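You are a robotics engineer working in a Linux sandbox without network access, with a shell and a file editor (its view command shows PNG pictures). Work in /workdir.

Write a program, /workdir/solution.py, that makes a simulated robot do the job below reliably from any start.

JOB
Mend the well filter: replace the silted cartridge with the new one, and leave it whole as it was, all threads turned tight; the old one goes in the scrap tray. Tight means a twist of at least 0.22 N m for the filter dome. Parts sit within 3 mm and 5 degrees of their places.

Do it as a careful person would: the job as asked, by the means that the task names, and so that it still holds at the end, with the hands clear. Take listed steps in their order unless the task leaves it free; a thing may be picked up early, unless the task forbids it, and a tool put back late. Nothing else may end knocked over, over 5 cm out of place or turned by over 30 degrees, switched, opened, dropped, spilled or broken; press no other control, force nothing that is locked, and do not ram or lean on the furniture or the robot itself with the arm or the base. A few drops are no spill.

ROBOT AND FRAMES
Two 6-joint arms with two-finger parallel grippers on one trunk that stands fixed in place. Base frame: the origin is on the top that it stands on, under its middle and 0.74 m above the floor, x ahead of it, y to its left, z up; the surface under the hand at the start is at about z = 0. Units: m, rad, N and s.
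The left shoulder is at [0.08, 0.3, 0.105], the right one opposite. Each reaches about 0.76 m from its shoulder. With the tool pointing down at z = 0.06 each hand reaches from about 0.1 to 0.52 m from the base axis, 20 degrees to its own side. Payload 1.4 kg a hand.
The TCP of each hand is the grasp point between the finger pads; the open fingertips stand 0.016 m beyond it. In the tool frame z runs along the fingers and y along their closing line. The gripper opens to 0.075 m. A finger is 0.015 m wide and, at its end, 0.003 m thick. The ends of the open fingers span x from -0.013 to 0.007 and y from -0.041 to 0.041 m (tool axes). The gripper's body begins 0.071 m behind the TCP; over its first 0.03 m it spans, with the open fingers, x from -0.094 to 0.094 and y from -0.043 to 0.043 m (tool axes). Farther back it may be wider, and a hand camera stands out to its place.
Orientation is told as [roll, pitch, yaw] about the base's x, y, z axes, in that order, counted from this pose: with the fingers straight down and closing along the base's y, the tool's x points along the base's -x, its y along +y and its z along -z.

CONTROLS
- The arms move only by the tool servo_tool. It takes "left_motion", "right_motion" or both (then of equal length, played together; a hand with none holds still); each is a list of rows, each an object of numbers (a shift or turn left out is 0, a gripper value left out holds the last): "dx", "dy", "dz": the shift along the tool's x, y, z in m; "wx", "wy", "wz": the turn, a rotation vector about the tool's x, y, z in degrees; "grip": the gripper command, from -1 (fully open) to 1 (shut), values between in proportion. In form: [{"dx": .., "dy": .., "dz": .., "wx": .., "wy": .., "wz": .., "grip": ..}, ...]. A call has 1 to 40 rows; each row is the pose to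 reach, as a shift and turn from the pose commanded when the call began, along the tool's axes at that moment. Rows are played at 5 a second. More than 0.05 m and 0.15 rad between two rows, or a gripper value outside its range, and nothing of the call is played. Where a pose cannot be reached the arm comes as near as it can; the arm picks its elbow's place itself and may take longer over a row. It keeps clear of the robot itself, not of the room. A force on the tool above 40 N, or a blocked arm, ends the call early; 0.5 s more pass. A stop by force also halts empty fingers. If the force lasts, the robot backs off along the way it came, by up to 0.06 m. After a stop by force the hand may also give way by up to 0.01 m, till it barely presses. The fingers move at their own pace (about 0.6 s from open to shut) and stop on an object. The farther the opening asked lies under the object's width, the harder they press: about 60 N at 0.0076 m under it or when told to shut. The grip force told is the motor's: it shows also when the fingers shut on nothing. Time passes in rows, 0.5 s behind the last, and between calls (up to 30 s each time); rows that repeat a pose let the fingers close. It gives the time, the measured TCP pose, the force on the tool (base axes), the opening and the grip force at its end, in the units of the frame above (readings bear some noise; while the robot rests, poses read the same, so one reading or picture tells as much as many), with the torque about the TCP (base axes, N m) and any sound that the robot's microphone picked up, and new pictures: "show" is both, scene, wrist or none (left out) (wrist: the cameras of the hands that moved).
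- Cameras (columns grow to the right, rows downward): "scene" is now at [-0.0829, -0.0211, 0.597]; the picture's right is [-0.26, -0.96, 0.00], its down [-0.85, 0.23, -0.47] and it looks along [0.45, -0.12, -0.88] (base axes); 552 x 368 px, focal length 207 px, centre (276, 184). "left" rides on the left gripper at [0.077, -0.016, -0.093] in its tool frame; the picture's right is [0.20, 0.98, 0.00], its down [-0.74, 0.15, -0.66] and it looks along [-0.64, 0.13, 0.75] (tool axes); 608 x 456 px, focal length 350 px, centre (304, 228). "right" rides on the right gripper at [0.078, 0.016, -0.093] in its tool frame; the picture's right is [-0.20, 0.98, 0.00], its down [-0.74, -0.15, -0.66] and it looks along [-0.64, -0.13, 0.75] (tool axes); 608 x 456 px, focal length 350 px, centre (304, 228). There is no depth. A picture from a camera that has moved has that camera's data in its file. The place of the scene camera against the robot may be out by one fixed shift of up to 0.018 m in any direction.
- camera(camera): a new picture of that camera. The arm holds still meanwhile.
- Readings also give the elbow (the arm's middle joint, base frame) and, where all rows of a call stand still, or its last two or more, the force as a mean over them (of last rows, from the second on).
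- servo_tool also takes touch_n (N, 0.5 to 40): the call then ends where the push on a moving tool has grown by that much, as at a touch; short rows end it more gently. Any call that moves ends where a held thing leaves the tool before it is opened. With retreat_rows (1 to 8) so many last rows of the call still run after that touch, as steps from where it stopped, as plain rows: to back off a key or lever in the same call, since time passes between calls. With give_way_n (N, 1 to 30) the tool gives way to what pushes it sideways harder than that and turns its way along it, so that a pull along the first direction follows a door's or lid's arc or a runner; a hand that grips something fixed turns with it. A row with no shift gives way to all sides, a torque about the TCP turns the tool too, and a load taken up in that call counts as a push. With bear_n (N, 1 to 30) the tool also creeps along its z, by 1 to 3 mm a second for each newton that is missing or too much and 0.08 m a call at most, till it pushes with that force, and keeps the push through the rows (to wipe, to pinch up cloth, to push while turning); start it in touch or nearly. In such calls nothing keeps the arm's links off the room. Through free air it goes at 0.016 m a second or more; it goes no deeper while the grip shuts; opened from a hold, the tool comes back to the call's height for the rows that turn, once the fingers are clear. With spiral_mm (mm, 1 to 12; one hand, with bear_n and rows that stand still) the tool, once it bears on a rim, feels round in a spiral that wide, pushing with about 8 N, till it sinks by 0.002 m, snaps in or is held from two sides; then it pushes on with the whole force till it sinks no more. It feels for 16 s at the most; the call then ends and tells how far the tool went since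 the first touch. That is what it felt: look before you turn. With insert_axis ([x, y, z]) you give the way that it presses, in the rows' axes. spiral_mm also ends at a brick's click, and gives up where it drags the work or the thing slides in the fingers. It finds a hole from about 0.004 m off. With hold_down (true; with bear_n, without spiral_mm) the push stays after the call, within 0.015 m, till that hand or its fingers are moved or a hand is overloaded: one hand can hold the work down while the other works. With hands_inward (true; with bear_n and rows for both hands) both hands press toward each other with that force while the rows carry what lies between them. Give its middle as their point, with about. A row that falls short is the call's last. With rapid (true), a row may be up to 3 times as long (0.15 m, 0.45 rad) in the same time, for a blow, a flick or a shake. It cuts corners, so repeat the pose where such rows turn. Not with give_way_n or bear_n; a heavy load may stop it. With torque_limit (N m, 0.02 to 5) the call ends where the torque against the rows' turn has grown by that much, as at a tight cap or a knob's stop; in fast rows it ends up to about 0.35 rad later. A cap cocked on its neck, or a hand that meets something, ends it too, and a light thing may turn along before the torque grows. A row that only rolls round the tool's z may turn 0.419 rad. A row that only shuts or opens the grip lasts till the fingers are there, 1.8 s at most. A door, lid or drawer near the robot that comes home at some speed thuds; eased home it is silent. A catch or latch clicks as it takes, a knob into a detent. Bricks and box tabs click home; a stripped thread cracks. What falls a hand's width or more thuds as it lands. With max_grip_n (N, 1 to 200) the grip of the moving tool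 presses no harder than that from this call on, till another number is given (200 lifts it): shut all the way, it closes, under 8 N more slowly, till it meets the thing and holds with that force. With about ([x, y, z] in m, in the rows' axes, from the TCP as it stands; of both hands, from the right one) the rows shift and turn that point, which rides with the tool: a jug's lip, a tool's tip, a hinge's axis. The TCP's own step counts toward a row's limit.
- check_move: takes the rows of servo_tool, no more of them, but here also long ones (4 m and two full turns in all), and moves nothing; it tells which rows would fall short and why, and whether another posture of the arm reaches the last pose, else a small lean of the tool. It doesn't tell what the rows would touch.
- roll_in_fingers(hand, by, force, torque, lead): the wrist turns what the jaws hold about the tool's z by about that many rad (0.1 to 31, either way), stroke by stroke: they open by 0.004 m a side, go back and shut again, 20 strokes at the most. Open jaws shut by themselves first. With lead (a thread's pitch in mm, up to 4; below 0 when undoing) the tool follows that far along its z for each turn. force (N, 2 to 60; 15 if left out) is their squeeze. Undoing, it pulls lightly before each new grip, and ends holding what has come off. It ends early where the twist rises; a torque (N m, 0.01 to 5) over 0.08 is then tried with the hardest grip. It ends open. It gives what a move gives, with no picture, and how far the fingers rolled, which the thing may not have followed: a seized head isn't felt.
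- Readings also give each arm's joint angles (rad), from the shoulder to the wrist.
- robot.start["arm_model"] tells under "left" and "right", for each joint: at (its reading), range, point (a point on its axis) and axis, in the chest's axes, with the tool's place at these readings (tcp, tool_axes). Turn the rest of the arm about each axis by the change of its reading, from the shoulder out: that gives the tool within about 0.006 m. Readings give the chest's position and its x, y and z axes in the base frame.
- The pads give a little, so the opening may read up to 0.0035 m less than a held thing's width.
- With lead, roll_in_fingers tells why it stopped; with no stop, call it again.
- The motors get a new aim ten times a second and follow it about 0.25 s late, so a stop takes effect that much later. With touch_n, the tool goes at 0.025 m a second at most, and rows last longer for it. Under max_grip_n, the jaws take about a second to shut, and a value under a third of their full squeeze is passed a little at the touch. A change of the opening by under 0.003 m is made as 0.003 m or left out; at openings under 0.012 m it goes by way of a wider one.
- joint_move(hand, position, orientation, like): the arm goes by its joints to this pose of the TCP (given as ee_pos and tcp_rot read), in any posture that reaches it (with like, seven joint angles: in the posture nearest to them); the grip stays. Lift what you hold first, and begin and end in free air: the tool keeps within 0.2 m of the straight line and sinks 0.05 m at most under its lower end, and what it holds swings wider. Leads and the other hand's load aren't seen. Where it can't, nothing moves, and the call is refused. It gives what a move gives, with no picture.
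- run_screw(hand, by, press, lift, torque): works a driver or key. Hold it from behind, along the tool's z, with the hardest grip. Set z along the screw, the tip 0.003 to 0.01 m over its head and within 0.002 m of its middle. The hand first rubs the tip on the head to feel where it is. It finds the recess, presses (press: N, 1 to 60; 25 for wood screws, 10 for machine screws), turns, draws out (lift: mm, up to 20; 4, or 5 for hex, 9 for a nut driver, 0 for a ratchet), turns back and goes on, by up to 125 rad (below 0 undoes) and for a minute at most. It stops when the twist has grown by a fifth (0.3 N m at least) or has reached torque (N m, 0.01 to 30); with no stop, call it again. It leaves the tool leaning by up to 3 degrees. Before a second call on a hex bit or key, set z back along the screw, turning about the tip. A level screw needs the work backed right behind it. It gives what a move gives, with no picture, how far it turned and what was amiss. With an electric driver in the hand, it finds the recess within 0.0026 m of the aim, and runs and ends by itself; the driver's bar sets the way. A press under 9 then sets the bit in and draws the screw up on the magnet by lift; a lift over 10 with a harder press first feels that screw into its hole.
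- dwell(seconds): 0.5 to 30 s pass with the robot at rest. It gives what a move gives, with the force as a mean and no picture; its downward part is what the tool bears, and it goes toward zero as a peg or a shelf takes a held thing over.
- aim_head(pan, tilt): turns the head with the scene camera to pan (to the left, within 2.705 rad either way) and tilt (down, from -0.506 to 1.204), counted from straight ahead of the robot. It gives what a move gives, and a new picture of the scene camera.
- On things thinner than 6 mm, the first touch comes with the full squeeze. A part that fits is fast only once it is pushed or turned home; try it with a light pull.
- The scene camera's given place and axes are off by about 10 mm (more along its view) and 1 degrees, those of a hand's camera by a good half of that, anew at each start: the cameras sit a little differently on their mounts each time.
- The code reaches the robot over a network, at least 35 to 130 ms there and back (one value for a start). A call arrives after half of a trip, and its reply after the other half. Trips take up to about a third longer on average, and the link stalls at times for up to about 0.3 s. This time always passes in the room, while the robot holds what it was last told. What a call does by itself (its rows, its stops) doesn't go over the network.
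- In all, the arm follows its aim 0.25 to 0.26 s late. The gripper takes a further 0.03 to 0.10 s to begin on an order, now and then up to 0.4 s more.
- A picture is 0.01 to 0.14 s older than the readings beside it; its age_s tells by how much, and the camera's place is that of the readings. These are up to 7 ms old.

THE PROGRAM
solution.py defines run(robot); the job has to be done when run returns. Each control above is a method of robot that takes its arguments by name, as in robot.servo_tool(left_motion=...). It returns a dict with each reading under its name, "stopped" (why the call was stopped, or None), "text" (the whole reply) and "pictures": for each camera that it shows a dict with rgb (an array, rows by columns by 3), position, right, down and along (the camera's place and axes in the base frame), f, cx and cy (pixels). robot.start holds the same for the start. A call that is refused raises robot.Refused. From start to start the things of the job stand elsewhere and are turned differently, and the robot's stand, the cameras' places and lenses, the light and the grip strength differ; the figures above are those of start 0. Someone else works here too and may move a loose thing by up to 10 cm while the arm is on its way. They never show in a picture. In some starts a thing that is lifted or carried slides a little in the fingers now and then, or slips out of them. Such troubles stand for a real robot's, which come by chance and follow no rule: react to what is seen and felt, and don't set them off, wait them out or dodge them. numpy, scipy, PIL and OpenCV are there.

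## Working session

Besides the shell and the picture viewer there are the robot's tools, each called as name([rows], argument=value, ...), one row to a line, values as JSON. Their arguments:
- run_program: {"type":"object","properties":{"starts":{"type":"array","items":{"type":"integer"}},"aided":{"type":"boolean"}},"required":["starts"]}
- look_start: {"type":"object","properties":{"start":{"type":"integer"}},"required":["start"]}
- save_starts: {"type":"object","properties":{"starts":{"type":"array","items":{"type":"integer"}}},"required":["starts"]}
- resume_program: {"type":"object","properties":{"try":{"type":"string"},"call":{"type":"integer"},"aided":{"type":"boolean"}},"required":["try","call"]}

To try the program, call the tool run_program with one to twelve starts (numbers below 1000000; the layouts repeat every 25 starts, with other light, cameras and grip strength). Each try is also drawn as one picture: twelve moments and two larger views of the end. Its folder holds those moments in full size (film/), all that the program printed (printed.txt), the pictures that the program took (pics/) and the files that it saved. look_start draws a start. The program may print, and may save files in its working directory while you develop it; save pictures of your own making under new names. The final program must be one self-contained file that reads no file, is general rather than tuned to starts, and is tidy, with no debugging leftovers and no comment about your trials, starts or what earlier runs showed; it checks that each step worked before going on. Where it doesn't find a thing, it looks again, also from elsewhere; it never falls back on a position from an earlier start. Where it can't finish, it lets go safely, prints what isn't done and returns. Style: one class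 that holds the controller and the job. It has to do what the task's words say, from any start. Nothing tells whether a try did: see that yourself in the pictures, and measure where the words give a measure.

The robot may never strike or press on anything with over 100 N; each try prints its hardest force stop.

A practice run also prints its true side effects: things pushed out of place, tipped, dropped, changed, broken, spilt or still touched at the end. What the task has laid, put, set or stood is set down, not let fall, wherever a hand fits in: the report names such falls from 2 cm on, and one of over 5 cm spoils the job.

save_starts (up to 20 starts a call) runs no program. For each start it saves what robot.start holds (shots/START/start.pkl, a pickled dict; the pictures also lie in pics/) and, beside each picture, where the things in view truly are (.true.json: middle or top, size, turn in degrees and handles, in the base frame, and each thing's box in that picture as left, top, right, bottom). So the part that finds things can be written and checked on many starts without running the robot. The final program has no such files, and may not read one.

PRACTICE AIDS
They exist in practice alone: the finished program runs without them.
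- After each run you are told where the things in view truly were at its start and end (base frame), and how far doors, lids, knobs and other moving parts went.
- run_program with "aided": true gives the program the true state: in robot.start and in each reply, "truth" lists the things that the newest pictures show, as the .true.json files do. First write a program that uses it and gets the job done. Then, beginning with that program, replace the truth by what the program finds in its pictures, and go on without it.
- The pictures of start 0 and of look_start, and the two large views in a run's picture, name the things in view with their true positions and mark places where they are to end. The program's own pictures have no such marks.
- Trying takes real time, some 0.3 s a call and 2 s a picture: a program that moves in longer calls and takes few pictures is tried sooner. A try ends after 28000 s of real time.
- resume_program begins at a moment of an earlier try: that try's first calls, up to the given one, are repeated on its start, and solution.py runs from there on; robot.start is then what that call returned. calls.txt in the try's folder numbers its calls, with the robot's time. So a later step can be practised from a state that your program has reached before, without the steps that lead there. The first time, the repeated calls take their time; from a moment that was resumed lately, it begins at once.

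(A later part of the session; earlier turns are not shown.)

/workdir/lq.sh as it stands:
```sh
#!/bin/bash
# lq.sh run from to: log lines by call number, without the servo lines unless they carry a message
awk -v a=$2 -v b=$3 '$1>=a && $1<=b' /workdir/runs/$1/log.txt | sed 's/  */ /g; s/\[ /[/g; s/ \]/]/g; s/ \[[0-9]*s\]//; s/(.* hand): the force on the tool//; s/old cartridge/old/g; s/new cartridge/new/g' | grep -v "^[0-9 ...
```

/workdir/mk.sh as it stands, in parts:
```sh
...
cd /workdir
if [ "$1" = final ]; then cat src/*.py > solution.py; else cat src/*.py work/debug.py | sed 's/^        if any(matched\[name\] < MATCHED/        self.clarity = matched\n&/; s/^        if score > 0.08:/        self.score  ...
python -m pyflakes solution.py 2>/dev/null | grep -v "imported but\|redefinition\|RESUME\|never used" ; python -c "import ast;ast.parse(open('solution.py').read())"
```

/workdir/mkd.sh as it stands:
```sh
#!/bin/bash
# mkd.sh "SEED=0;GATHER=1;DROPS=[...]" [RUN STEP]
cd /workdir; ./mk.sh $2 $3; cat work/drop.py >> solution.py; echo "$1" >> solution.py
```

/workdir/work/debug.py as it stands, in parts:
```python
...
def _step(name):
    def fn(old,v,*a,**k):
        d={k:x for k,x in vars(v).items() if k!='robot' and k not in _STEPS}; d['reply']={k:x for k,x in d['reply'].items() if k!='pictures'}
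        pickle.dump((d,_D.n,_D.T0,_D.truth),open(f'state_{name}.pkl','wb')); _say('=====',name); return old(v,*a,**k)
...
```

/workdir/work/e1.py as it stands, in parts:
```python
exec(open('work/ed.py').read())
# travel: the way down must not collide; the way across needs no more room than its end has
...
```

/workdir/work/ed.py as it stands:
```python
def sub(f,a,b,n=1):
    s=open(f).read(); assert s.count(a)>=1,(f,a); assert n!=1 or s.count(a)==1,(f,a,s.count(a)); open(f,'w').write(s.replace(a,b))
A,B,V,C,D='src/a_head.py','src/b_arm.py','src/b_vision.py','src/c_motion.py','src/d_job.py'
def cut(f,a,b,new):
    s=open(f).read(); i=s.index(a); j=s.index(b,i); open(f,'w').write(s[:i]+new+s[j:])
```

```bash
cd /workdir && sed 's/  */ /g; s/\[ /[/g; s/ \]/]/g' runs/053_start290/log.txt | awk '$1>=290' | grep "twist\|=====\|SCREW" | cut -c1-60 | tr '\n' ';' | cut -c1-2500; echo; sed 's/  */ /g; s/\[ /[/g; s/ \]/]/g' runs/053_start290/log.txt | awk '$1>=295 && $1<=325' | grep "t=" | cut -c1-170
```

```text
290 ===== tighten_the_dome;290 SCREW_ON [772s];298 twist -> -0.629;299 twist -> -0.012;300 twist -> -0.045;301 twist -> -0.051;302 twist -> -0.053;303 twist -> -0.045;304 twist -> -0.052;305 twist -> -0.054;306 twist -> -0.052;307 twist -> -0.054;308 twist -> -0.043;309 twist -> -0.055;310 twist -> -0.049;311 twist -> -0.057;312 twist -> -0.053;313 twist -> -0.045;314 twist -> -0.061;315 twist -> -0.048;316 twist -> -0.051;317 twist -> -0.051;318 twist -> -0.056;319 twist -> -0.054;320 twist -> -0.052;321 twist -> -0.056;322 twist -> -0.049;323 twist -> -0.060;331 twist -> -2.791;339 twist -> -0.050;340 twist -> 0.000;341 twist -> -0.058;342 twist -> -0.044;343 twist -> -0.057;344 twist -> -0.059;345 twist -> -0.042;346 twist -> -0.053;347 twist -> -0.054;348 twist ->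 -0.052;349 twist -> -0.054;350 twist -> -0.065;351 twist -> -0.054;352 twist -> -0.050;353 twist -> -0.053;354 twist -> -0.059;355 twist -> -0.046;356 twist -> -0.055;357 twist -> -0.057;358 twist -> -0.062;359 twist -> -0.056;360 twist -> -0.051;361 twist -> -0.059;362 twist -> -0.051;363 twist -> -0.051;364 twist -> -0.057;365 twist -> -0.053;366 twist -> -0.054;367 twist -> -0.049;368 twist -> -0.057;369 twist -> -0.054;370 twist -> -0.058;371 twist -> -0.051;372 twist -> -0.047;373 twist -> -0.056;374 twist -> -0.043;375 twist -> -0.052;376 twist -> -0.057;377 twist -> -0.051;378 twist -> -0.042;379 twist -> -0.057;380 twist -> -0.056;381 twist -> -0.054;382 twist -> -0.044;383 twist -> -0.054;384 twist -> -0.046;385 twist -> -0.053;386 twist -> -0.053;387 twist -> -0.052;388 twist -> -0.045;389 twist -> -0.053;390 twist -> -0.055;391 twist -> -0.062;392 twist -> -0.047;393 twist -> -0.047;394 twist -> -0.054;395 twist -> -0.054;396 twist -> -0.056;397 twist -> -0.054;398 twist -> -0.051;399 twist -> -0.049;400 twist -> -0.054;401 twist -> -0.051;402 twist -> -0.047;403 twist -> -0.055;404 twist -> -0.048;412 twist -> -2.874;421 twist -> -3.079;428 twist -> -3.149;435 twist -> -1.483;436 twist -> -0.003;437 twist -> -0.010;438 twist -> -0.047;439 twist -> -0.037;440 twist -> -0.016;

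295 t=490 l n=3 [-1.3 -0.4 159.6] yaw 5 tilt 6.0 F [-4 0 -1] Mz -0.05 w 0.075 
296 t=491 l n=2 [-0.1 0.1 160.] yaw 5 tilt 5.9 F [-8 -1 -4] Mz -0.07 w 0.075 
297 t=493 l n=4 max_grip_n=200 [0.2 0.1 160.1] yaw 5 tilt 5.8 F [-9 0 -1] Mz -0.03 w 0.0122 
298 t=496 l n=14 torque_limit=0.25 [-0.1 -0.1 159.4] yaw -31 tilt 5.7 F [-4 1 0] Mz -0.07 w 0.0126 stopped in row 8 (left hand): the torque grew by the amount asked; the 
299 t=498 l n=4 [-0.2 -1.3 159.] yaw -32 tilt 5.6 F [8 4 11] Mz 0.17 w 0.0126 
300 t=499 l n=4 [-0. -1.1 158.8] yaw -34 tilt 5.1 F [7 3 12] Mz 0.17 w 0.0126 
301 t=501 l n=4 [0.1 -0.9 159.] yaw -37 tilt 5.3 F [8 2 12] Mz 0.12 w 0.0128 
302 t=502 l n=4 [0.2 -1. 159.] yaw -40 tilt 5.2 F [6 4 12] Mz 0.16 w 0.0128 
303 t=504 l n=4 [0.2 -0.9 159.] yaw -43 tilt 4.9 F [6 3 12] Mz 0.15 w 0.0128 
304 t=505 l n=4 [0.1 -0.6 158.7] yaw -46 tilt 5.1 F [6 0 15] Mz 0.2 w 0.0128 
305 t=506 l n=4 [-0.1 -0.7 158.5] yaw -49 tilt 4.5 F [4 1 15] Mz 0.12 w 0.0128 
306 t=508 l n=4 [-0.1 -0.4 158.3] yaw -52 tilt 4.7 F [6 -1 16] Mz 0.16 w 0.0129 
307 t=509 l n=4 [-0.4 0.3 158.3] yaw -55 tilt 4.4 F [6 -1 15] Mz 0.12 w 0.0129 
308 t=511 l n=4 [-0.3 -0.3 158.3] yaw -57 tilt 4.2 F [5 0 14] Mz 0.15 w 0.0129 
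309 t=512 l n=4 [-0. 0.1 158.6] yaw -60 tilt 4.1 F [5 0 16] Mz 0.09 w 0.0129 
310 t=514 l n=4 [0. -0.3 158.6] yaw -63 tilt 3.9 F [1 -1 11] Mz 0.11 w 0.0129 
311 t=515 l n=4 [-0.1 0.1 158.3] yaw -67 tilt 4.1 F [6 -1 18] Mz 0.18 w 0.0129 
312 t=516 l n=4 [-0.2 -0.1 158.3] yaw -70 tilt 3.7 F [-1 0 9] Mz 0.11 w 0.0128 
313 t=518 l n=4 [0.2 -0.2 158.1] yaw -72 tilt 3.6 F [2 0 14] Mz 0.13 w 0.0128 
314 t=519 l n=4 [0. -0.6 158.1] yaw -76 tilt 3.9 F [5 0 16] Mz 0.09 w 0.0129 
315 t=521 l n=4 [-0. 1. 158.1] yaw -78 tilt 3.0 F [3 -2 12] Mz 0.13 w 0.0128 
316 t=522 l n=4 [0.1 0.5 158.] yaw -81 tilt 3.1 F [1 -1 12] Mz 0.09 w 0.0128 
317 t=524 l n=4 [0.1 -0.1 157.9] yaw -84 tilt 3.1 F [2 0 12] Mz 0.12 w 0.0128 
318 t=525 l n=4 [0. -0.3 158.] yaw -88 tilt 3.2 F [5 0 15] Mz 0.12 w 0.0128 
319 t=527 l n=4 [-0.4 0.7 157.9] yaw -91 tilt 2.5 F [5 -1 13] Mz 0.11 w 0.0126 
320 t=528 l n=4 [0.1 -0.7 157.8] yaw -94 tilt 2.5 F [6 -1 14] Mz 0.1 w 0.0126 
321 t=530 l n=4 [-0.1 1. 157.8] yaw -97 tilt 2.5 F [6 -2 14] Mz 0.17 w 0.0126 
322 t=531 l n=4 [-0.3 0.6 157.7] yaw -100 tilt 2.3 F [5 -1 11] Mz 0.11 w 0.0126 
323 t=532 l n=4 [-0.4 1. 157.7] yaw -103 tilt 2.2 F [5 -3 12] Mz 0.1 w 0.0126 
324 t=534 l n=2 [0.6 1.5 155.2] yaw -103 tilt 1.9 F [-7 0 -4] Mz 0.03 w 0.075 
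325 t=535 l n=1 [1.8 2.1 164.9] yaw -103 tilt 3.9 F [2 0 -1] Mz -0.06 w 0.075 
```

```bash
cd /workdir && python - <<'E'
exec(open('work/ed.py').read())
sub('work/debug.py',"d['reply']={k:x for k,x in d['reply'].items() if k!='pictures'}","d['reply']={k:x for k,x in d['reply'].items() if k!='pictures'}; d['overviews']=d['overviews'][-1:]")
E
./mkd.sh "SEED=2;GATHER=0;LAST='refit_the_bung';DROPS=[['old cartridge','new cartridge'],['old cartridge','new cartridge'],['screen'],['skip screen','screen'],['dome','old cartridge']]"; du -sh runs; df -h . | tail -1
```

```text
7.9G	runs
/dev/vda        252G  9.6G   72G  12% /
```

run_program(starts=[126,128,130,131,133,135,136,138,141,143,147,149], aided=true)

```text
start 126: the program ran to its end; ended at 470 s after 257 calls; force stops 0; side effects: none; picture: runs/054_start126/film.png
truly, at the start (base frame, m): new cartridge middle [0.409, -0.229, 0.035], turned 39.0 degrees; wire screen middle [0.247, -0.177, 0.071], turned -45.0 degrees; filter dome middle [0.247, -0.177, 0.102], turned -45.0 degrees; scrap tray middle [0.537, -0.438, 0.018], turned -45.0 degrees; leaflet middle [0.532, -0.028, 0.133], turned -37.0 degrees
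truly, at the end (base frame, m): new cartridge middle [0.248, -0.177, 0.063], turned 62.0 degrees; wire screen middle [0.248, -0.177, 0.071], turned -44.0 degrees; sealing bung middle [0.248, -0.177, 0.106], turned -45.0 degrees; filter dome middle [0.333, -0.344, 0.049], turned -12.0 degrees; silted cartridge middle [0.488, -0.418, 0.039], turned -79.0 degrees; leaflet middle [0.532, -0.028, 0.133], turned -37.0 degrees; scrap tray middle [0.537, -0.438, 0.018], turned -45.0 degrees
Trying again, because the screen slipped out of the fingers.
calls 257 real 815

start 128: the program ran to its end; ended at 483 s after 272 calls; force stops 0; side effects: none; picture: runs/054_start128/film.png
truly, at the start (base frame, m): wire screen middle [0.212, -0.212, 0.071], turned -45.0 degrees; filter dome middle [0.212, -0.212, 0.102], turned -45.0 degrees; scrap top [0.502, -0.474, 0.004], turned -45.0 degrees; leaflet middle [0.582, -0.171, 0.133], turned -57.0 degrees; scrap tray middle [0.502, -0.474, 0.018], turned -45.0 degrees
truly, at the end (base frame, m): new cartridge middle [0.212, -0.212, 0.063], turned -131.0 degrees; wire screen middle [0.213, -0.211, 0.071], turned -40.0 degrees; sealing bung middle [0.213, -0.212, 0.106], turned -43.0 degrees; filter dome middle [0.241, -0.042, 0.049], turned 57.0 degrees; silted cartridge middle [0.453, -0.454, 0.039], turned -148.0 degrees; leaflet middle [0.582, -0.171, 0.133], turned -57.0 degrees; scrap tray middle [0.502, -0.474, 0.018], turned -45.0 degrees
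Trying again, because the screen slipped out of the fingers.
Trying again, because no hand can take the screen where it has to go.
calls 272 real 809

start 130: the program ran to its end; ended at 734 s after 377 calls; force stops 0; side effects: none; picture: runs/054_start130/film.png
truly, at the start (base frame, m): new cartridge middle [0.402, -0.3, 0.035], turned 156.0 degrees; wire screen middle [0.247, -0.177, 0.071], turned -45.0 degrees; filter dome middle [0.247, -0.177, 0.102], turned -45.0 degrees; scrap top [0.537, -0.438, 0.004], turned -45.0 degrees; scrap tray middle [0.537, -0.438, 0.018], turned -45.0 degrees; leaflet middle [0.513, 0.016, 0.133], turned -60.0 degrees
truly, at the end (base frame, m): new cartridge middle [0.422, -0.216, 0.024], turned -57.0 degrees; wire screen middle [0.153, 0.065, 0.031], turned -1.0 degrees; sealing bung middle [0.153, 0.064, 0.066], turned 0.0 degrees; filter dome middle [0.293, -0.023, 0.049], turned 49.0 degrees; silted cartridge middle [0.239, -0.176, 0.07], turned -42.0 degrees; scrap top [0.537, -0.438, 0.004], turned -45.0 degrees; scrap tray middle [0.537, -0.438, 0.018], turned -45.0 degrees; leaflet middle [0.513, 0.016, 0.133], turned -60.0 degrees
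Trying again, because the old cartridge slipped out of the fingers.
Trying again, because the old cartridge is nowhere to be seen.
Trying again, because the old cartridge is nowhere to be seen.
Trying again, because the old cartridge is nowhere to be seen.
Trying again, because the old cartridge is nowhere to be seen.
Trying again, because the new cartridge slipped out of the fingers.
Trying again, because the new cartridge doesn't go into its seat.
Trying again, because there is no clear way for the arm.
Trying again, because there is no clear way for the arm.
Trying again, because there is no clear way for the arm.
Stopped, because there is no clear way for the arm. Not done: fit the new cartridge, refit the screen, refit the bung, <lambda>, <lambda>, scrap the old cartridge
calls 377 real 1295

start 131: the program ran to its end; ended at 400 s after 210 calls; force stops 0; side effects: none; picture: runs/054_start131/film.png
truly, at the start (base frame, m): new cartridge middle [0.474, -0.278, 0.035], turned 120.0 degrees; wire screen middle [0.247, -0.177, 0.071], turned -45.0 degrees; filter dome middle [0.247, -0.177, 0.102], turned -45.0 degrees; scrap tray middle [0.537, -0.438, 0.018], turned -45.0 degrees; leaflet middle [0.488, 0.0, 0.133], turned -40.0 degrees
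truly, at the end (base frame, m): new cartridge middle [0.474, -0.278, 0.035], turned 120.0 degrees; wire screen middle [0.178, -0.023, 0.031], turned -10.0 degrees; sealing bung middle [0.178, -0.024, 0.066], turned -10.0 degrees; filter dome middle [0.344, -0.332, 0.049], turned -7.0 degrees; silted cartridge middle [0.432, -0.183, 0.024], turned -37.0 degrees; scrap top [0.537, -0.438, 0.004], turned -45.0 degrees; leaflet middle [0.488, 0.0, 0.133], turned -40.0 degrees; scrap tray middle [0.537, -0.438, 0.018], turned -45.0 degrees
Trying again, because the old cartridge slipped out of the fingers.
Trying again, because there is no clear way for the arm.
Trying again, because the old cartridge can't be brought to its place.
Trying again, because the old cartridge can't be brought to its place.
Trying again, because the old cartridge can't be brought to its place.
Stopped, because the old cartridge can't be brought to its place. Not done: take out the old cartridge, fit the new cartridge, refit the screen, refit the bung, <lambda>, <lambda>, scrap the old cartridge
calls 210 real 662

start 133: the program ran to its end; ended at 553 s after 318 calls; force stops 0; side effects: none; picture: runs/054_start133/film.png
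truly, at the start (base frame, m): new cartridge middle [0.39, -0.314, 0.035], turned 94.0 degrees; wire screen middle [0.247, -0.177, 0.071], turned -45.0 degrees; filter dome middle [0.247, -0.177, 0.102], turned -45.0 degrees; scrap tray middle [0.537, -0.438, 0.018], turned -45.0 degrees; leaflet middle [0.517, 0.011, 0.133], turned -50.0 degrees
truly, at the end (base frame, m): wire screen middle [0.248, -0.177, 0.071], turned 7.0 degrees; sealing bung middle [0.248, -0.177, 0.106], turned 7.0 degrees; filter dome middle [0.178, 0.033, 0.049], turned 72.0 degrees; silted cartridge middle [0.496, -0.422, 0.039], turned -113.0 degrees; scrap tray middle [0.537, -0.438, 0.018], turned -45.0 degrees; leaflet middle [0.517, 0.011, 0.133], turned -50.0 degrees
Trying again, because the old cartridge slipped out of the fingers.
Trying again, because the new cartridge slipped out of the fingers.
Trying again, because no hand can take the new cartridge where it has to go.
calls 318 real 901

start 135: the program ran to its end; ended at 855 s after 400 calls; force stops 0; side effects: none; picture: runs/054_start135/film.png
truly, at the start (base frame, m): new cartridge middle [0.386, -0.152, 0.035], turned -138.0 degrees; wire screen middle [0.283, -0.212, 0.071], turned -45.0 degrees; filter dome middle [0.283, -0.212, 0.102], turned -40.0 degrees; silted cartridge middle [0.283, -0.212, 0.063], turned -45.0 degrees; scrap top [0.429, -0.431, 0.004], turned -54.0 degrees; scrap tray middle [0.429, -0.431, 0.018], turned -54.0 degrees; leaflet middle [0.555, -0.002, 0.133], turned -45.0 degrees
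truly, at the end (base frame, m): new cartridge middle [0.283, -0.212, 0.063], turned -137.0 degrees; wire screen middle [0.138, -0.323, 0.028], turned -154.0 degrees; sealing bung middle [0.402, -0.019, 0.017], turned -51.0 degrees; filter dome middle [0.212, 0.0, 0.049], turned 63.0 degrees; silted cartridge middle [0.43, -0.43, 0.039], turned -84.0 degrees; scrap top [0.429, -0.431, 0.004], turned -54.0 degrees; scrap tray middle [0.429, -0.431, 0.018], turned -54.0 degrees; leaflet middle [0.555, -0.002, 0.133], turned -45.0 degrees; sink clip box middle [0.053, 0.605, 0.028], turned -21.0 degrees
Trying again, because the screen slipped out of the fingers.
Trying again, because no hand can take the screen where it has to go.
Trying again, because the screen couldn't be taken.
Trying again, because the screen doesn't go into its seat.
Trying again, because there is no room to set the screen down.
Stopped, because there is no room to set the screen down. Not done: refit the screen, refit the bung, <lambda>, <lambda>, scrap the old cartridge
calls 400 real 1597

start 136: the program ran to its end; ended at 544 s after 323 calls; force stops 0; side effects: none; picture: runs/054_start136/film.png
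truly, at the start (base frame, m): new cartridge middle [0.35, -0.326, 0.035], turned 155.0 degrees; wire screen middle [0.247, -0.177, 0.071], turned -45.0 degrees; filter dome middle [0.247, -0.177, 0.102], turned -45.0 degrees; scrap top [0.537, -0.438, 0.004], turned -45.0 degrees; scrap tray middle [0.537, -0.438, 0.018], turned -45.0 degrees; leaflet middle [0.54, -0.011, 0.133], turned -43.0 degrees
truly, at the end (base frame, m): wire screen middle [0.248, -0.178, 0.071], turned 5.0 degrees; sealing bung middle [0.248, -0.177, 0.106], turned 5.0 degrees; filter dome middle [0.174, 0.036, 0.049], turned 69.0 degrees; silted cartridge middle [0.48, -0.416, 0.028], turned -96.0 degrees; leaflet middle [0.54, -0.011, 0.133], turned -43.0 degrees; scrap tray middle [0.528, -0.435, 0.018], turned -38.0 degrees
Trying again, because the old cartridge slipped out of the fingers.
Trying again, because the new cartridge slipped out of the fingers.
Trying again, because no hand can take the new cartridge where it has to go.
calls 323 real 911

start 138: the program ran to its end; ended at 593 s after 334 calls; force stops 0; side effects: wf cartridge on the floor; picture: runs/054_start138/film.png
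truly, at the start (base frame, m): new cartridge middle [0.438, -0.327, 0.035], turned 163.0 degrees; wire screen middle [0.283, -0.212, 0.071], turned -45.0 degrees; filter dome middle [0.283, -0.212, 0.102], turned -40.0 degrees; leaflet middle [0.475, -0.101, 0.133], turned -50.0 degrees; scrap tray middle [0.573, -0.474, 0.018], turned -45.0 degrees
truly, at the end (base frame, m): wire screen middle [0.258, -0.411, 0.031], turned -98.0 degrees; sealing bung middle [0.258, -0.411, 0.066], turned -98.0 degrees; filter dome middle [0.154, 0.055, 0.049], turned 77.0 degrees; silted cartridge middle [0.524, -0.454, 0.039], turned -75.0 degrees; leaflet middle [0.476, -0.101, 0.133], turned -50.0 degrees; scrap tray middle [0.573, -0.474, 0.018], turned -45.0 degrees
Trying again, because the old cartridge slipped out of the fingers.
Trying again, because the new cartridge slipped out of the fingers.
Trying again, because the new cartridge is nowhere to be seen.
Trying again, because the new cartridge is nowhere to be seen.
Trying again, because the new cartridge is nowhere to be seen.
Trying again, because the new cartridge is nowhere to be seen.
Stopped, because the new cartridge is nowhere to be seen. Not done: fit the new cartridge, refit the screen, refit the bung, <lambda>, <lambda>, scrap the old cartridge
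calls 334 real 958

start 141: the program ran to its end; ended at 588 s after 307 calls; force stops 0; side effects: none; picture: runs/054_start141/film.png
truly, at the start (base frame, m): new cartridge middle [0.224, -0.141, 0.035], turned 113.0 degrees; wire screen middle [0.25, 0.1, 0.071], turned -90.0 degrees; filter dome middle [0.25, 0.1, 0.102], turned -90.0 degrees; scrap top [0.27, -0.29, 0.004], turned -90.0 degrees; scrap tray middle [0.27, -0.29, 0.018], turned -90.0 degrees; leaflet middle [0.598, 0.035, 0.133], turned -99.0 degrees; seal grease box middle [0.665, -0.64, 0.028], turned -75.0 degrees
truly, at the end (base frame, m): new cartridge middle [0.251, 0.1, 0.063], turned 149.0 degrees; wire screen middle [0.252, 0.101, 0.071], turned -92.0 degrees; sealing bung middle [0.251, 0.1, 0.106], turned -91.0 degrees; filter dome middle [0.111, 0.081, 0.049], turned -76.0 degrees; silted cartridge middle [0.267, -0.288, 0.039], turned -170.0 degrees; scrap top [0.27, -0.29, 0.004], turned -90.0 degrees; scrap tray middle [0.27, -0.29, 0.018], turned -90.0 degrees; leaflet middle [0.598, 0.035, 0.133], turned -99.0 degrees
Trying again, because the screen slipped out of the fingers.
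Trying again, because there is no clear way to a place of rest.
calls 307 real 1062

start 143: the program ran to its end; ended at 465 s after 273 calls; force stops 0; side effects: none; picture: runs/054_start143/film.png
truly, at the start (base frame, m): new cartridge middle [0.497, -0.208, 0.035], turned 24.0 degrees; wire screen middle [0.247, -0.177, 0.071], turned -45.0 degrees; filter dome middle [0.247, -0.177, 0.102], turned -45.0 degrees; scrap top [0.537, -0.438, 0.004], turned -45.0 degrees; scrap tray middle [0.537, -0.438, 0.018], turned -45.0 degrees; leaflet middle [0.522, 0.022, 0.133], turned -37.0 degrees
truly, at the end (base frame, m): new cartridge middle [0.248, -0.177, 0.063], turned 47.0 degrees; wire screen middle [0.247, -0.178, 0.071], turned -30.0 degrees; sealing bung middle [0.248, -0.177, 0.106], turned -30.0 degrees; filter dome middle [0.262, -0.416, 0.049], turned -28.0 degrees; silted cartridge middle [0.492, -0.42, 0.039], turned -45.0 degrees; leaflet middle [0.522, 0.022, 0.133], turned -37.0 degrees; scrap tray middle [0.537, -0.438, 0.018], turned -45.0 degrees
Trying again, because the screen slipped out of the fingers.
Trying again, because no hand can take the screen where it has to go.
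calls 273 real 775

start 147: the program ran to its end; ended at 696 s after 372 calls; force stops 0; side effects: none; picture: runs/054_start147/film.png
truly, at the start (base frame, m): new cartridge middle [0.324, 0.051, 0.035], turned 137.0 degrees; wire screen middle [0.2, 0.15, 0.071], turned -90.0 degrees; filter dome middle [0.2, 0.15, 0.102], turned -90.0 degrees; scrap top [0.22, -0.24, 0.004], turned -90.0 degrees; leaflet middle [0.517, 0.148, 0.133], turned -79.0 degrees; scrap tray middle [0.22, -0.24, 0.018], turned -90.0 degrees; seal grease box middle [0.615, -0.59, 0.028], turned -75.0 degrees
truly, at the end (base frame, m): new cartridge middle [0.2, 0.151, 0.063], turned -27.0 degrees; wire screen middle [0.2, 0.152, 0.071], turned -115.0 degrees; sealing bung middle [0.2, 0.151, 0.106], turned -114.0 degrees; filter dome middle [0.278, 0.329, 0.049], turned 0.0 degrees; silted cartridge middle [0.232, -0.19, 0.028], turned 115.0 degrees; scrap top [0.221, -0.235, 0.004], turned -87.0 degrees; scrap tray middle [0.221, -0.235, 0.018], turned -87.0 degrees; leaflet middle [0.517, 0.148, 0.133], turned -78.0 degrees
Trying again, because the old cartridge slipped out of the fingers.
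Trying again, because no hand can get at the old cartridge.
Trying again, because the new cartridge slipped out of the fingers.
Trying again, because no hand can take the new cartridge where it has to go.
calls 372 real 1117

start 149: the program ran to its end; ended at 503 s after 222 calls; force stops 0; side effects: none; picture: runs/054_start149/film.png
truly, at the start (base frame, m): new cartridge middle [0.103, 0.058, 0.035], turned -110.0 degrees; wire screen middle [0.25, 0.1, 0.071], turned -90.0 degrees; filter dome middle [0.25, 0.1, 0.102], turned -90.0 degrees; scrap top [0.27, -0.29, 0.004], turned -90.0 degrees; scrap tray middle [0.27, -0.29, 0.018], turned -90.0 degrees; leaflet middle [0.57, 0.083, 0.133], turned -103.0 degrees; seal grease box middle [0.665, -0.64, 0.028], turned -75.0 degrees
truly, at the end (base frame, m): new cartridge middle [0.103, 0.058, 0.035], turned -110.0 degrees; wire screen middle [0.382, 0.137, 0.031], turned 140.0 degrees; sealing bung middle [0.446, 0.143, 0.017], turned -173.0 degrees; filter dome middle [0.35, 0.3, 0.049], turned -1.0 degrees; silted cartridge middle [0.25, 0.1, 0.063], turned -90.0 degrees; scrap top [0.27, -0.29, 0.004], turned -90.0 degrees; scrap tray middle [0.27, -0.29, 0.018], turned -90.0 degrees; leaflet middle [0.57, 0.083, 0.133], turned -103.0 degrees; seal grease box middle [0.665, -0.64, 0.028], turned -75.0 degrees
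Trying again, because the screen slipped out of the fingers.
Trying again, because a pose is out of the arm's reach.
Trying again, because no hand can take the screen where it has to go.
Trying again, because no hand can take the screen where it has to go.
Trying again, because no hand can take the screen where it has to go.
Stopped, because no hand can take the screen where it has to go. Not done: set the screen aside, take out the old cartridge, fit the new cartridge, refit the screen, refit the bung, <lambda>, <lambda>, scrap the old cartridge
calls 222 real 815
```

```bash
cd /workdir; ./lq.sh 054_start131 160 215 150 | grep -v "search\|SCRAP\|not_red\|'tray'" | head -50
```

```text
161 BRING old @[465.1 -422.4 4.]
162 inhand old 0.38 slid [-0.3 -0.7 0.6] 0.1 was err[-0.9 -0.8 -0.2] tilt 0.0/0 now err[-0.2 -1.1 -0.6] tilt 0.1/0
163 FREE_HAND
165 TRACK_DOWN old
170 fit False {'filter': 0.0, 'old ca': 0.12} tool [0. 0. 0.] moved [0. 0. 0.] err[92.9 -167.2 11.] tilt 0.0/90
170 study old False [0.03, 0.14] [237.5 -338.8 24.] axis [7.2 -7. 0.] err[52. -334.8 0.] tilt 90.0/90
172 study old False [0.05, 0.07] [224.1 -274.6 24.] axis [-6.8 7.3 0.] err[37.7 -269.7 0.] tilt 90.0/90
174 study old False [0.08, 0.12] [281. -187.4 24.] axis [7.1 -7.1 0.] err[95.4 -183.4 0.] tilt 90.0/90
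174 FIND old
177 study old True [0.15, 0.71] [183.7 -4.3 24.] axis [-6.1 -7.9 0.] err[-2.6 -0.4 0.] tilt 90.0/90
179 scrap_place -> @[501.2 -433.5 28.]
179 HALFWAY old
180 parking -> @[129.5 120.2 0.]
180 halfway -> @[163.9 120.2 24.]
180 TAKE old @[163.9 120.2 24.]
180 plan -> (right -1.571 0.915)
182 study old True [0.28, 0.74] [185.2 -5.8 24.] axis [-6.1 -7.9 0.] err[-1.1 -1.9 0.] tilt 90.0/90
183 GRASP old @[397. -202. 24.]
194 BRING old @[163.9 120.2 24.]
195 inhand old 0.37 slid [-0.6 -0.6 2.5] -0.1 was err[-0.7 -2.5 0.6] tilt 90.0/90 now err[0.2 -2.4 -1.8] tilt 90.1/90
195 travel -> False
195 travel -> False
195 FREE_HAND
196 parking -> @[129.5 120.2 0.]
196 BRING old @[129.5 120.2 0.]
197 inhand old 0.38 slid [0.1 0. -0.1] 0.0 was err[-0.6 -2.3 -1.9] tilt 90.2/90 now err[-0.6 -2.4 -1.8] tilt 90.2/90
197 FREE_HAND
198 parking -> @[129.5 120.2 0.]
198 BRING old @[129.5 120.2 0.]
199 inhand old 0.38 slid [0.3 0.4 -0.3] -0.0 was err[-0.5 -2.4 -2.6] tilt 90.2/90 now err[-1.1 -2.4 -2.3] tilt 90.2/90
199 FREE_HAND
200 parking -> @[129.5 120.2 0.]
200 BRING old @[129.5 120.2 0.]
201 inhand old 0.37 slid [-0. -0. -0.3] -0.0 was err[-1. -2.4 -2.2] tilt 90.2/90 now err[-1. -2.4 -1.9] tilt 90.2/90
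201 FREE_HAND
202 parking -> @[129.5 120.2 0.]
202 BRING old @[129.5 120.2 0.]
203 inhand old 0.38 slid [-0. -0. 0.1] -0.1 was err[-1. -2.4 -1.7] tilt 90.3/90 now err[-1. -2.4 -1.8] tilt 90.4/90
203 FREE_HAND
204 parking -> @[129.5 120.2 0.]
204 BRING old @[129.5 120.2 0.]
205 inhand old 0.37 slid [-0. -0. 0.1] 0.0 was err[-0.9 -2.4 -1.7] tilt 90.4/90 now err[-0.9 -2.4 -1.7] tilt 90.4/90
207 FREE_HAND
209 RETIRE
```

```bash
cd /workdir && ./lq.sh 054_start149 130 225 150 | grep -v "search\|SCRAP\|not_red\|'tray'" | head -60;  ./lq.sh 054_start130 155 185 170 | head -30
```

```text
130 parking -> @[397.9 158.3 0.]
130 halfway -> @[382.9 132.4 28.2]
130 TAKE screen @[382.9 132.4 28.2]
130 plan -> (left 1.745 0.030)
132 study screen True [0.23, 0.43] [120. 18.5 28.2] axis [10. -0.3 0.] err[-1.2 0.2 -0.8] tilt 90.0/90
132 plan -> (left -1.571 -0.029)
134 study screen True [0.22, 0.41] [118.9 17.5 28.2] axis [-10. 0.2 0.] err[-3.3 -0.8 -0.8] tilt 90.0/90
135 GRASP screen @[357.9 113.5 28.2]
146 BRING screen @[382.9 132.4 28.2]
147 inhand screen 0.16 slid [-3.3 -0. 2.7] -0.9 was err[-3.7 0.4 0.3] tilt 89.9/90 now err[-0.4 0.3 -2.1] tilt 90.8/90
149 inhand screen 0.18 slid [0.7 1.2 3.2] -6.5 was err[0. 1.2 -2.6] tilt 90.6/90 now err[1.4 1.3 -3.6] tilt 97.1/90
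156 LET_GO screen @[382.9 132.4 28.2] None
162 study screen True [0.25, 0.53] [141. 62.6 28.2] axis [-4.9 -8.7 0.] err[0.9 -0.5 -0.8] tilt 90.0/90
162 TAKE screen @[397.9 158.3 0.]
162 plan -> (left 0.873 1.058)
164 study screen True [0.28, 0.31] [142.2 69.9 28.2] axis [4.9 8.7 0.] err[2.6 7.7 -0.8] tilt 90.0/90
165 GRASP screen @[410.9 183.1 28.2]
173 BRING screen @[397.9 158.3 0.]
174 inhand screen 0.35 slid [-9.9 -0.6 23.1] -1.0 was err[2.1 8.1 -0.1] tilt 90.0/90 now err[-0.9 1.5 -24.5] tilt 89.0/90
176 inhand screen 0.28 slid [-0.6 0.5 1.2] 0.0 was err[7.6 23.9 -0.8] tilt 2.2/177 now err[7.7 25.3 -1.2] tilt 2.2/177
184 LET_GO screen @[397.9 158.3 0.] None
187 FREE_HAND
189 TRACK_DOWN screen
191 fit True {'filter': 0.7, 'screen': 0.67} tool [0.7 -0.2 -0.3] moved [0. 2.5 0.] err[-0.4 0.7 -0.5] tilt 0.0/180
192 parking -> @[397.9 158.3 0.]
192 HALFWAY screen
193 parking -> @[397.9 158.3 0.]
193 halfway -> @[382.9 132.4 28.2]
193 TAKE screen @[382.9 132.4 28.2]
193 plan -> (left 2.269 1.110)
195 study screen True [0.35, 0.14] [130.3 38.6 30.] axis [0. 0. 10.] err[-1. -0.8 -0.5] tilt 0.0/180
195 FREE_HAND
197 TRACK_DOWN screen
199 fit True {'filter': 0.62, 'screen': 0.66} tool [0.4 -0.1 -0.1] moved [-1.5 1.4 0.] err[-0.5 0.5 -0.5] tilt 0.0/180
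200 parking -> @[397.9 158.3 0.]
200 HALFWAY screen
201 parking -> @[397.9 158.3 0.]
201 halfway -> @[382.9 132.4 28.2]
201 TAKE screen @[382.9 132.4 28.2]
201 plan -> (left 2.269 1.109)
203 study screen True [0.34, 0.12] [129.4 39.8 30.] axis [0. 0. 10.] err[-1.9 0.3 -0.5] tilt 0.0/180
203 FREE_HAND
205 TRACK_DOWN screen
207 fit True {'filter': 0.59, 'screen': 0.62} tool [0.5 0.4 0.1] moved [0.8 1.7 -0.] err[-0.1 -0. -0.5] tilt 0.0/180
208 parking -> @[397.9 158.3 0.]
208 HALFWAY screen
209 parking -> @[397.9 158.3 0.]
209 halfway -> @[382.9 132.4 28.2]
209 TAKE screen @[382.9 132.4 28.2]
209 plan -> (left 2.269 1.108)
211 study screen True [0.42, 0.09] [130.2 38.1 30.] axis [0. 0. 10.] err[-1.1 -1.3 -0.5] tilt 0.0/180
211 FREE_HAND
213 TRACK_DOWN screen
215 fit True {'filter': 0.59, 'screen': 0.72} tool [0.5 0.1 -0.3] moved [1.3 1.8 0.] err[-0.8 0.4 -0.5] tilt 0.0/180
216 parking -> @[397.9 158.3 0.]
216 HALFWAY screen
217 parking -> @[397.9 158.3 0.]
217 halfway -> @[382.9 132.4 28.2]
217 TAKE screen @[382.9 132.4 28.2]
217 plan -> (left 2.269 1.109)
159 BRING old @[497. -427.3 4.]
160 inhand old 0.41 slid [-0.4 -0.4 0.1] -0.0 was err[-0.6 0. 0.1] tilt 0.2/0 now err[-0.1 -0.2 0.1] tilt 0.2/0
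161 FREE_HAND
163 TRACK_DOWN old
165 search tray 0 hand 1.0 [294.6 -263.7 0.] 135
165 fit True {'filter': 0.0, 'tray': 0.9} tool [0.2 0.1 0.6] moved [-2.5 0.6 -0.] err[4.1 0.1 -0.5] tilt 0.0/0 dyaw 0 true 0
166 not_red -> 0.000
168 search old 0 hand 0.3 [280.2 -169.5 0.] 0
168 search old 0 hand 0.15 [233.2 -175.5 0.] 0
168 search old 90 hand 0.2 [223.8 -149.2 24.] -14
168 study old False [0.07, 0.1] [253.6 -155.7 24.] axis [9.8 -2. 0.] err[262.2 -153.8 -57.] tilt 90.0/63
170 search old 0 hand 0.3 [314.2 -356.5 0.] 0
170 fit False {'filter': 0.0, 'old ca': 0.32} tool [0. 0. 0.] moved [0. 0. 0.] err[322.2 -354.5 -46.] tilt 0.0/63
170 search old 90 hand 0.12 [210. -262.3 24.] 134
170 study old False [0.03, 0.09] [186.2 -231.5 24.] axis [-7.2 6.9 0.] err[193.8 -229.1 -57.] tilt 90.0/63
172 search old 0 hand 0.27 [388.2 -243.5 0.] 0
172 search old 0 hand 0.25 [277.2 -171.5 0.] 0
172 search old 90 hand 0.29 [255.8 -151.2 24.] -45
172 study old False [0.06, 0.08] [280.6 -185.7 24.] axis [7.1 -7.1 0.] err[289. -184.1 -57.] tilt 90.0/63
172 FIND old
173 search old 0 scene 0.2 [237.3 -152.8 0.] 0
173 search old 90 scene 0.34 [282.4 -167.8 24.] 165
175 search old 90 hand 0.14 [177.6 -282.9 24.] 12
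175 study old False [0.07, 0.05] [280.7 -173.3 34.4] axis [0. 0. 10.] err[288.7 -171.4 -46.] tilt 0.0/63
177 search old 0 hand 0.15 [239.3 -185.8 0.] 0
177 search old 90 hand 0.12 [290. -187.6 24.] 138
177 study old False [0.09, 0.06] [243.5 -188.8 34.4] axis [0. 0. 10.] err[251.5 -186.8 -46.] tilt 0.0/63
179 search old 0 hand 0.24 [273.3 -171.8 0.] 0
179 search old 90 hand 0.27 [255.9 -155.5 24.] -42
179 study old False [0.11, 0.1] [272.7 -171.8 34.4] axis [0. 0. 10.] err[280.7 -169.8 -46.] tilt 0.0/63
```

```bash
cd /workdir && for d in runs/0*_start*; do if grep -q "^0 drops" $d/log.txt 2>/dev/null; then continue; fi; grep -h "held thing left" $d/log.txt 2>/dev/null | while read l; do n=$(echo $l | cut -d' ' -f1); st=$(awk -v n=$n '$1<=n && /=====/ {s=$3} END{print s}' $d/log.txt); last=$(awk -v n=$n '$1<n && ($2=="LIFT"||$2=="BRING"||$2=="LOWER") {s=$2} END{print s}' $d/log.txt); echo "$(basename $d) $st $last $(echo $l | sed 's/ yaw.*stopped in/ /; s/(.*//' | cut -c1-70) | $(grep -c Stopped $d/printed.txt)"; done; done 2>/dev/null | tail -40; ls -d runs/0*_start* | wc -l
```

```text
024_start46 refit_screen BRING 251 t=388 r n=17 [ -31.7 -184.5 151.3]  row 5  | 1
024_start48 turn_back LOWER 280 t=466 l n=14 [ 20.9 -10.7 158.8]  row 14  | 1
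027_start71 refit_the_screen BRING 230 t=405 l n=23 [ 75.1 318.7 154.2]  row 5  | 1
031_start101 set_the_dome_aside  98 t=201 r n=5 [ -1. 0.1 181.4]  row 5  | 1
032_start125 tighten_the_dome LOWER 289 t=494 l n=15 [ 21. -7.3 156.7]  row 15  | 0
032_start127 scrap_the_old_cartridge LOWER 159 t=314 r n=5 [ 1.4 -0.5 122.4]  row 5  | 1
032_start127 refit_the_dome LOWER 305 t=597 r n=3 [-66.3 214.1 120.9]  row 3  | 1
032_start141 refit_the_dome LOWER 255 t=448 l n=3 [-142.7 -21. 121.7]  row 3  | 1
032_start141 tighten_the_dome LOWER 295 t=507 l n=16 [ 21.8 -8.5 159.8]  row 16  | 1
032_start146 tighten_the_dome LOWER 280 t=482 l n=15 [ 20.1 -8.3 156.6]  row 15  | 1
032_start146 tighten_the_dome LOWER 288 t=500 l n=20 [ 15.1 -12.5 155.6]  row 16  | 1
033_start128 set_the_dome_aside  94 t=195 r n=5 [ 0.9 -0.6 207.8]  row 5  | 0
039_start213 scrap_the_old_cartridge BRING 158 t=298 r n=19 [ 184.3 -138.6 155.7]  row 11  | 1
040_start211 set_the_dome_aside LIFT 95 t=198 r n=5 [ -0.7 -1.2 231.9]  row 5  | 0
040_start211 refit_the_dome LIFT 258 t=443 r n=5 [ -35.2 -195.4 121.4]  row 5  | 0
040_start216 set_the_screen_aside BRING 132 t=248 l n=17 [ 97.6 174.9 156.2]  row 10  | 1
043_start277 refit_the_dome BRING 269 t=503 r n=19 [-71.2 210. 189. ]  row 4  | 0
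043_start280 scrap_the_old_cartridge BRING 166 t=305 r n=25 [128.8 -65.2 175.7]  row 11  | 1
043_start281 scrap_the_old_cartridge BRING 161 t=305 r n=22 [ 178.1 -124.5 156.6]  row 12  | 1
044_start281 scrap_the_old_cartridge BRING 162 t=307 r n=20 [ 180.7 -119.5 153.9]  row 11  | 0
053_start294 set_the_dome_aside LIFT 97 t=203 r n=5 [ 0.9 0.8 187.9]  row 5  | 0
231
```

```bash
cd /workdir && ./lq.sh 054_start135 205 400 150 | grep -v "search\|SCRAP\|not_red\|'tray'\|GRASP\|BRING\|FREE" | head -70
```

```text
211 inhand new 0.42 slid [1.4 0.5 -0.5] -1.4 was err[0.8 -0.1 1.3] tilt 0.3/0 now err[-0.3 0.2 1.6] tilt 1.6/0
213 inhand new 0.41 slid [-0. 0. 0.] 0.0 was err[-1.1 0.2 0.4] tilt 0.2/1 now err[-1.1 0.2 0.4] tilt 0.2/1
223 LET_GO new @[289.2 -202. 28.] filter
229 fit True {'filter': 0.92, 'new ca': 0.7} tool [-0.6 0. 0.] moved [-0.7 -0.5 -0.7] err[-0.5 -0.4 -0.7] tilt 0.3/0
229 ===== refit_the_screen
229 TAKE screen @[289.2 -202. 40.]
229 plan -> (right 0.175 0.750)
231 fit True {'filter': 0.68, 'screen': 0.64, 'bung': 0.79} tool [0.5 0.5 -0.2] moved [-0.6 -0.2 0.] err[-0. -0.4 -0.5] tilt 0.0/0
240 inhand screen 0.22 slid [0.3 0.1 -0.4] -0.5 was err[-0.3 -1. 0.4] tilt 0.3/0 now err[-0.5 -1.1 0.7] tilt 0.8/0
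241 t=409 r n=14 [-1.1 0.6 157.7] yaw 23 tilt 9.4 F [5 2 4] Mz -0.06 w 0.0751 <scre err[-63.6 -134.2 110.1] tilt 0.3/90> heard: thud
243 TAKE screen @[289.2 -202. 40.]
243 plan -> (right 0.175 0.404)
245 fit False {'filter': 0.96, 'screen': 0.17, 'bung': 0.15} tool [0. 0. 0.] moved [0. 0. 0.] err[-61.6 -134.2 41.5] tilt 0.0/90
247 fit False {'filter': 0.92, 'screen': 0.26, 'bung': 0.19} tool [0. 0. 0.] moved [0. 0. 0.] err[-61.6 -134.2 41.5] tilt 0.0/90
249 fit False {'filter': 0.91, 'screen': 0.25, 'bung': 0.27} tool [0. 0. 0.] moved [0. 0. 0.] err[-61.6 -134.2 41.5] tilt 0.0/90
249 FIND screen
252 TRACK_DOWN screen
254 study screen True [0.25, 0.48] [61.2 135.8 28.2] axis [7.1 7. 0.] err[-0. 2. -0.8] tilt 90.0/90
254 HALFWAY screen
255 parking -> @[416.3 -130.9 0.]
255 halfway -> @[431.3 -156.9 28.2]
255 TAKE screen @[431.3 -156.9 28.2]
255 plan -> (right 1.745 0.780)
257 study screen True [0.2, 0.49] [60.7 135. 28.2] axis [7. 7.2 0.] err[-0.5 1.2 -0.8] tilt 90.0/90
257 plan -> (right -1.745 0.798)
259 study screen True [0.21, 0.51] [60.8 134. 28.2] axis [6.9 7.2 0.] err[-0.5 0.2 -0.8] tilt 90.0/90
259 plan -> (right 1.745 0.807)
261 study screen True [0.2, 0.47] [62.4 134.6 28.2] axis [7. 7.2 0.] err[1.1 0.7 -0.8] tilt 90.0/90
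261 plan -> (right -1.745 0.799)
263 study screen True [0.21, 0.53] [60.7 134.1 28.2] axis [6.9 7.3 0.] err[-0.5 0.2 -0.8] tilt 90.0/90
263 plan -> (right 1.745 0.816)
265 study screen True [0.18, 0.49] [61.7 135. 28.2] axis [7. 7.1 0.] err[0.4 1.2 -0.8] tilt 90.0/90
265 plan -> (right -1.745 0.790)
267 study screen True [0.19, 0.53] [60.7 134.3 28.2] axis [6.9 7.2 0.] err[-0.5 0.5 -0.8] tilt 90.0/90
269 TRACK_DOWN screen
271 study screen True [0.27, 0.46] [61.3 133.4 28.2] axis [-6.8 -7.3 0.] err[-0.7 -1.2 -0.8] tilt 90.0/90
271 HALFWAY screen
272 parking -> @[416.3 -130.9 0.]
272 halfway -> @[431.3 -156.9 28.2]
272 TAKE screen @[431.3 -156.9 28.2]
272 plan -> (right 1.745 0.817)
274 study screen True [0.18, 0.4] [62.3 135.2 28.2] axis [-7.2 -7. 0.] err[0.3 0.6 -0.8] tilt 90.0/90
283 inhand screen 0.19 slid [1.1 -0. 0.4] 0.5 was err[0.5 2. 0.2] tilt 90.2/90 now err[-0.2 1.3 -0.2] tilt 90.7/90
285 inhand screen 0.13 slid [-1.5 -0.5 0.6] -1.5 was err[0.2 -1.2 -1.] tilt 90.2/90 now err[-0.1 0.5 -1.8] tilt 88.7/90
290 LET_GO screen @[431.3 -156.9 28.2] None
295 study screen True [0.24, 0.51] [131.6 71.8 28.2] axis [-5.1 8.6 0.] err[0.6 0.8 -0.8] tilt 90.0/90
295 TAKE screen @[289.2 -202. 40.]
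295 plan -> (right 0.873 5.251)
297 study screen True [0.19, 0.55] [130.6 71.6 28.2] axis [-5.1 8.6 0.] err[-0.4 0.6 -0.8] tilt 90.0/90
309 inhand screen 0.21 slid [-1.1 -0.1 20.6] 2.5 was err[-0.6 0.1 0.9] tilt 89.7/90 now err[-6.9 10.6 -14.9] tilt 92.2/90
311 inhand screen 0.22 slid [-10.7 0.1 2.] -3.0 was err[13. 9.9 -13.3] tilt 0.5/178 now err[20.1 15.7 -6.1] tilt 2.5/178
318 t=555 r n=7 touch_n=10 [-11.6 -9.2 145.2] yaw 39 tilt 53.6 F [-2 1 0] Mz -0.02 w 0.0545 <scre err[21.7 15.3 -8.] tilt 3.9/178> stopped in row 6  c
320 t=573 r n=3 bear_n=8 spiral_mm=7 [-6.2 -10.5 143.6] yaw 39 tilt 59.0 F [-2 -4 13] Mz 0.18 w 0.0545 <scre err[22.1 17. -7.] tilt 9.6/177> right han
323 inhand screen 0.17 slid [0.8 0.6 1.6] 0.6 was err[23.2 16.5 -5.9] tilt 4.9/176 now err[23.3 17.4 -7.5] tilt 4.3/176
331 t=587 r n=6 touch_n=10 [-10.5 -10.3 145.6] yaw 38 tilt 54.9 F [-2 -1 0] Mz 0.07 w 0.0545 <scre err[23.5 18.3 -9.6] tilt 4.6/177> stopped in row 6 
333 t=605 r n=3 bear_n=8 spiral_mm=7 [-1.6 -11.1 142.4] yaw 36 tilt 61.4 F [-1 3 10] Mz -0.12 w 0.0542 <scre err[25.3 16. -8.5] tilt 11.2/179> right h
336 inhand screen 0.19 slid [0.3 1.2 -5.4] -0.0 was err[25.8 17. -8.6] tilt 6.5/175 now err[21.3 15.3 -5.9] tilt 6.5/175
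344 t=620 r n=7 touch_n=10 [-6. -6.7 147.] yaw 39 tilt 55.6 F [-2 0 -3] Mz 0.03 w 0.0542 <scre err[19.9 17.2 -6.1] tilt 5.5/174> stopped in row 7  cha
346 t=638 r n=3 bear_n=8 spiral_mm=7 [-5.4 -8.4 143.] yaw 41 tilt 61.4 F [-2 -5 16] Mz 0.16 w 0.0542 <scre err[19. 16.9 -6.6] tilt 11.6/177> right han
349 inhand screen 0.16 slid [-1.8 -0.6 2.5] -0.9 was err[20. 17.7 -5.6] tilt 7.3/176 now err[22.9 19.4 -5.3] tilt 8.2/176
399 RETIRE
```

```bash
cd /workdir && ls runs/054_start149/study* runs/054_start135/study* | tr '\n' ' '; python - <<'E'
import cv2,glob,numpy as np
fs=sorted(glob.glob('runs/054_start149/study*.jpg'))[:6]
ims=[cv2.imread(f) for f in fs]
for i,f in zip(ims,fs): cv2.putText(i,f[-8:-4],(5,20),0,0.7,(255,255,255),2)
M=np.vstack([np.hstack(ims[i:i+3]) for i in (0,3)]); cv2.imwrite('work/a.png',cv2.resize(M,None,fx=0.8,fy=0.8,interpolation=cv2.INTER_AREA))
E
```

```text
runs/054_start135/study0254.jpg runs/054_start135/study0257.jpg runs/054_start135/study0259.jpg runs/054_start135/study0261.jpg runs/054_start135/study0263.jpg runs/054_start135/study0265.jpg runs/054_start135/study0267.jpg runs/054_start135/study0271.jpg runs/054_start135/study0274.jpg runs/054_start135/study0295.jpg runs/054_start135/study0297.jpg runs/054_start149/study0128.jpg runs/054_start149/study0132.jpg runs/054_start149/study0134.jpg runs/054_start149/study0162.jpg runs/054_start149/study0164.jpg runs/054_start149/study0195.jpg runs/054_start149/study0203.jpg runs/054_start149/study0211.jpg runs/054_start149/study0219.jpg 
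```

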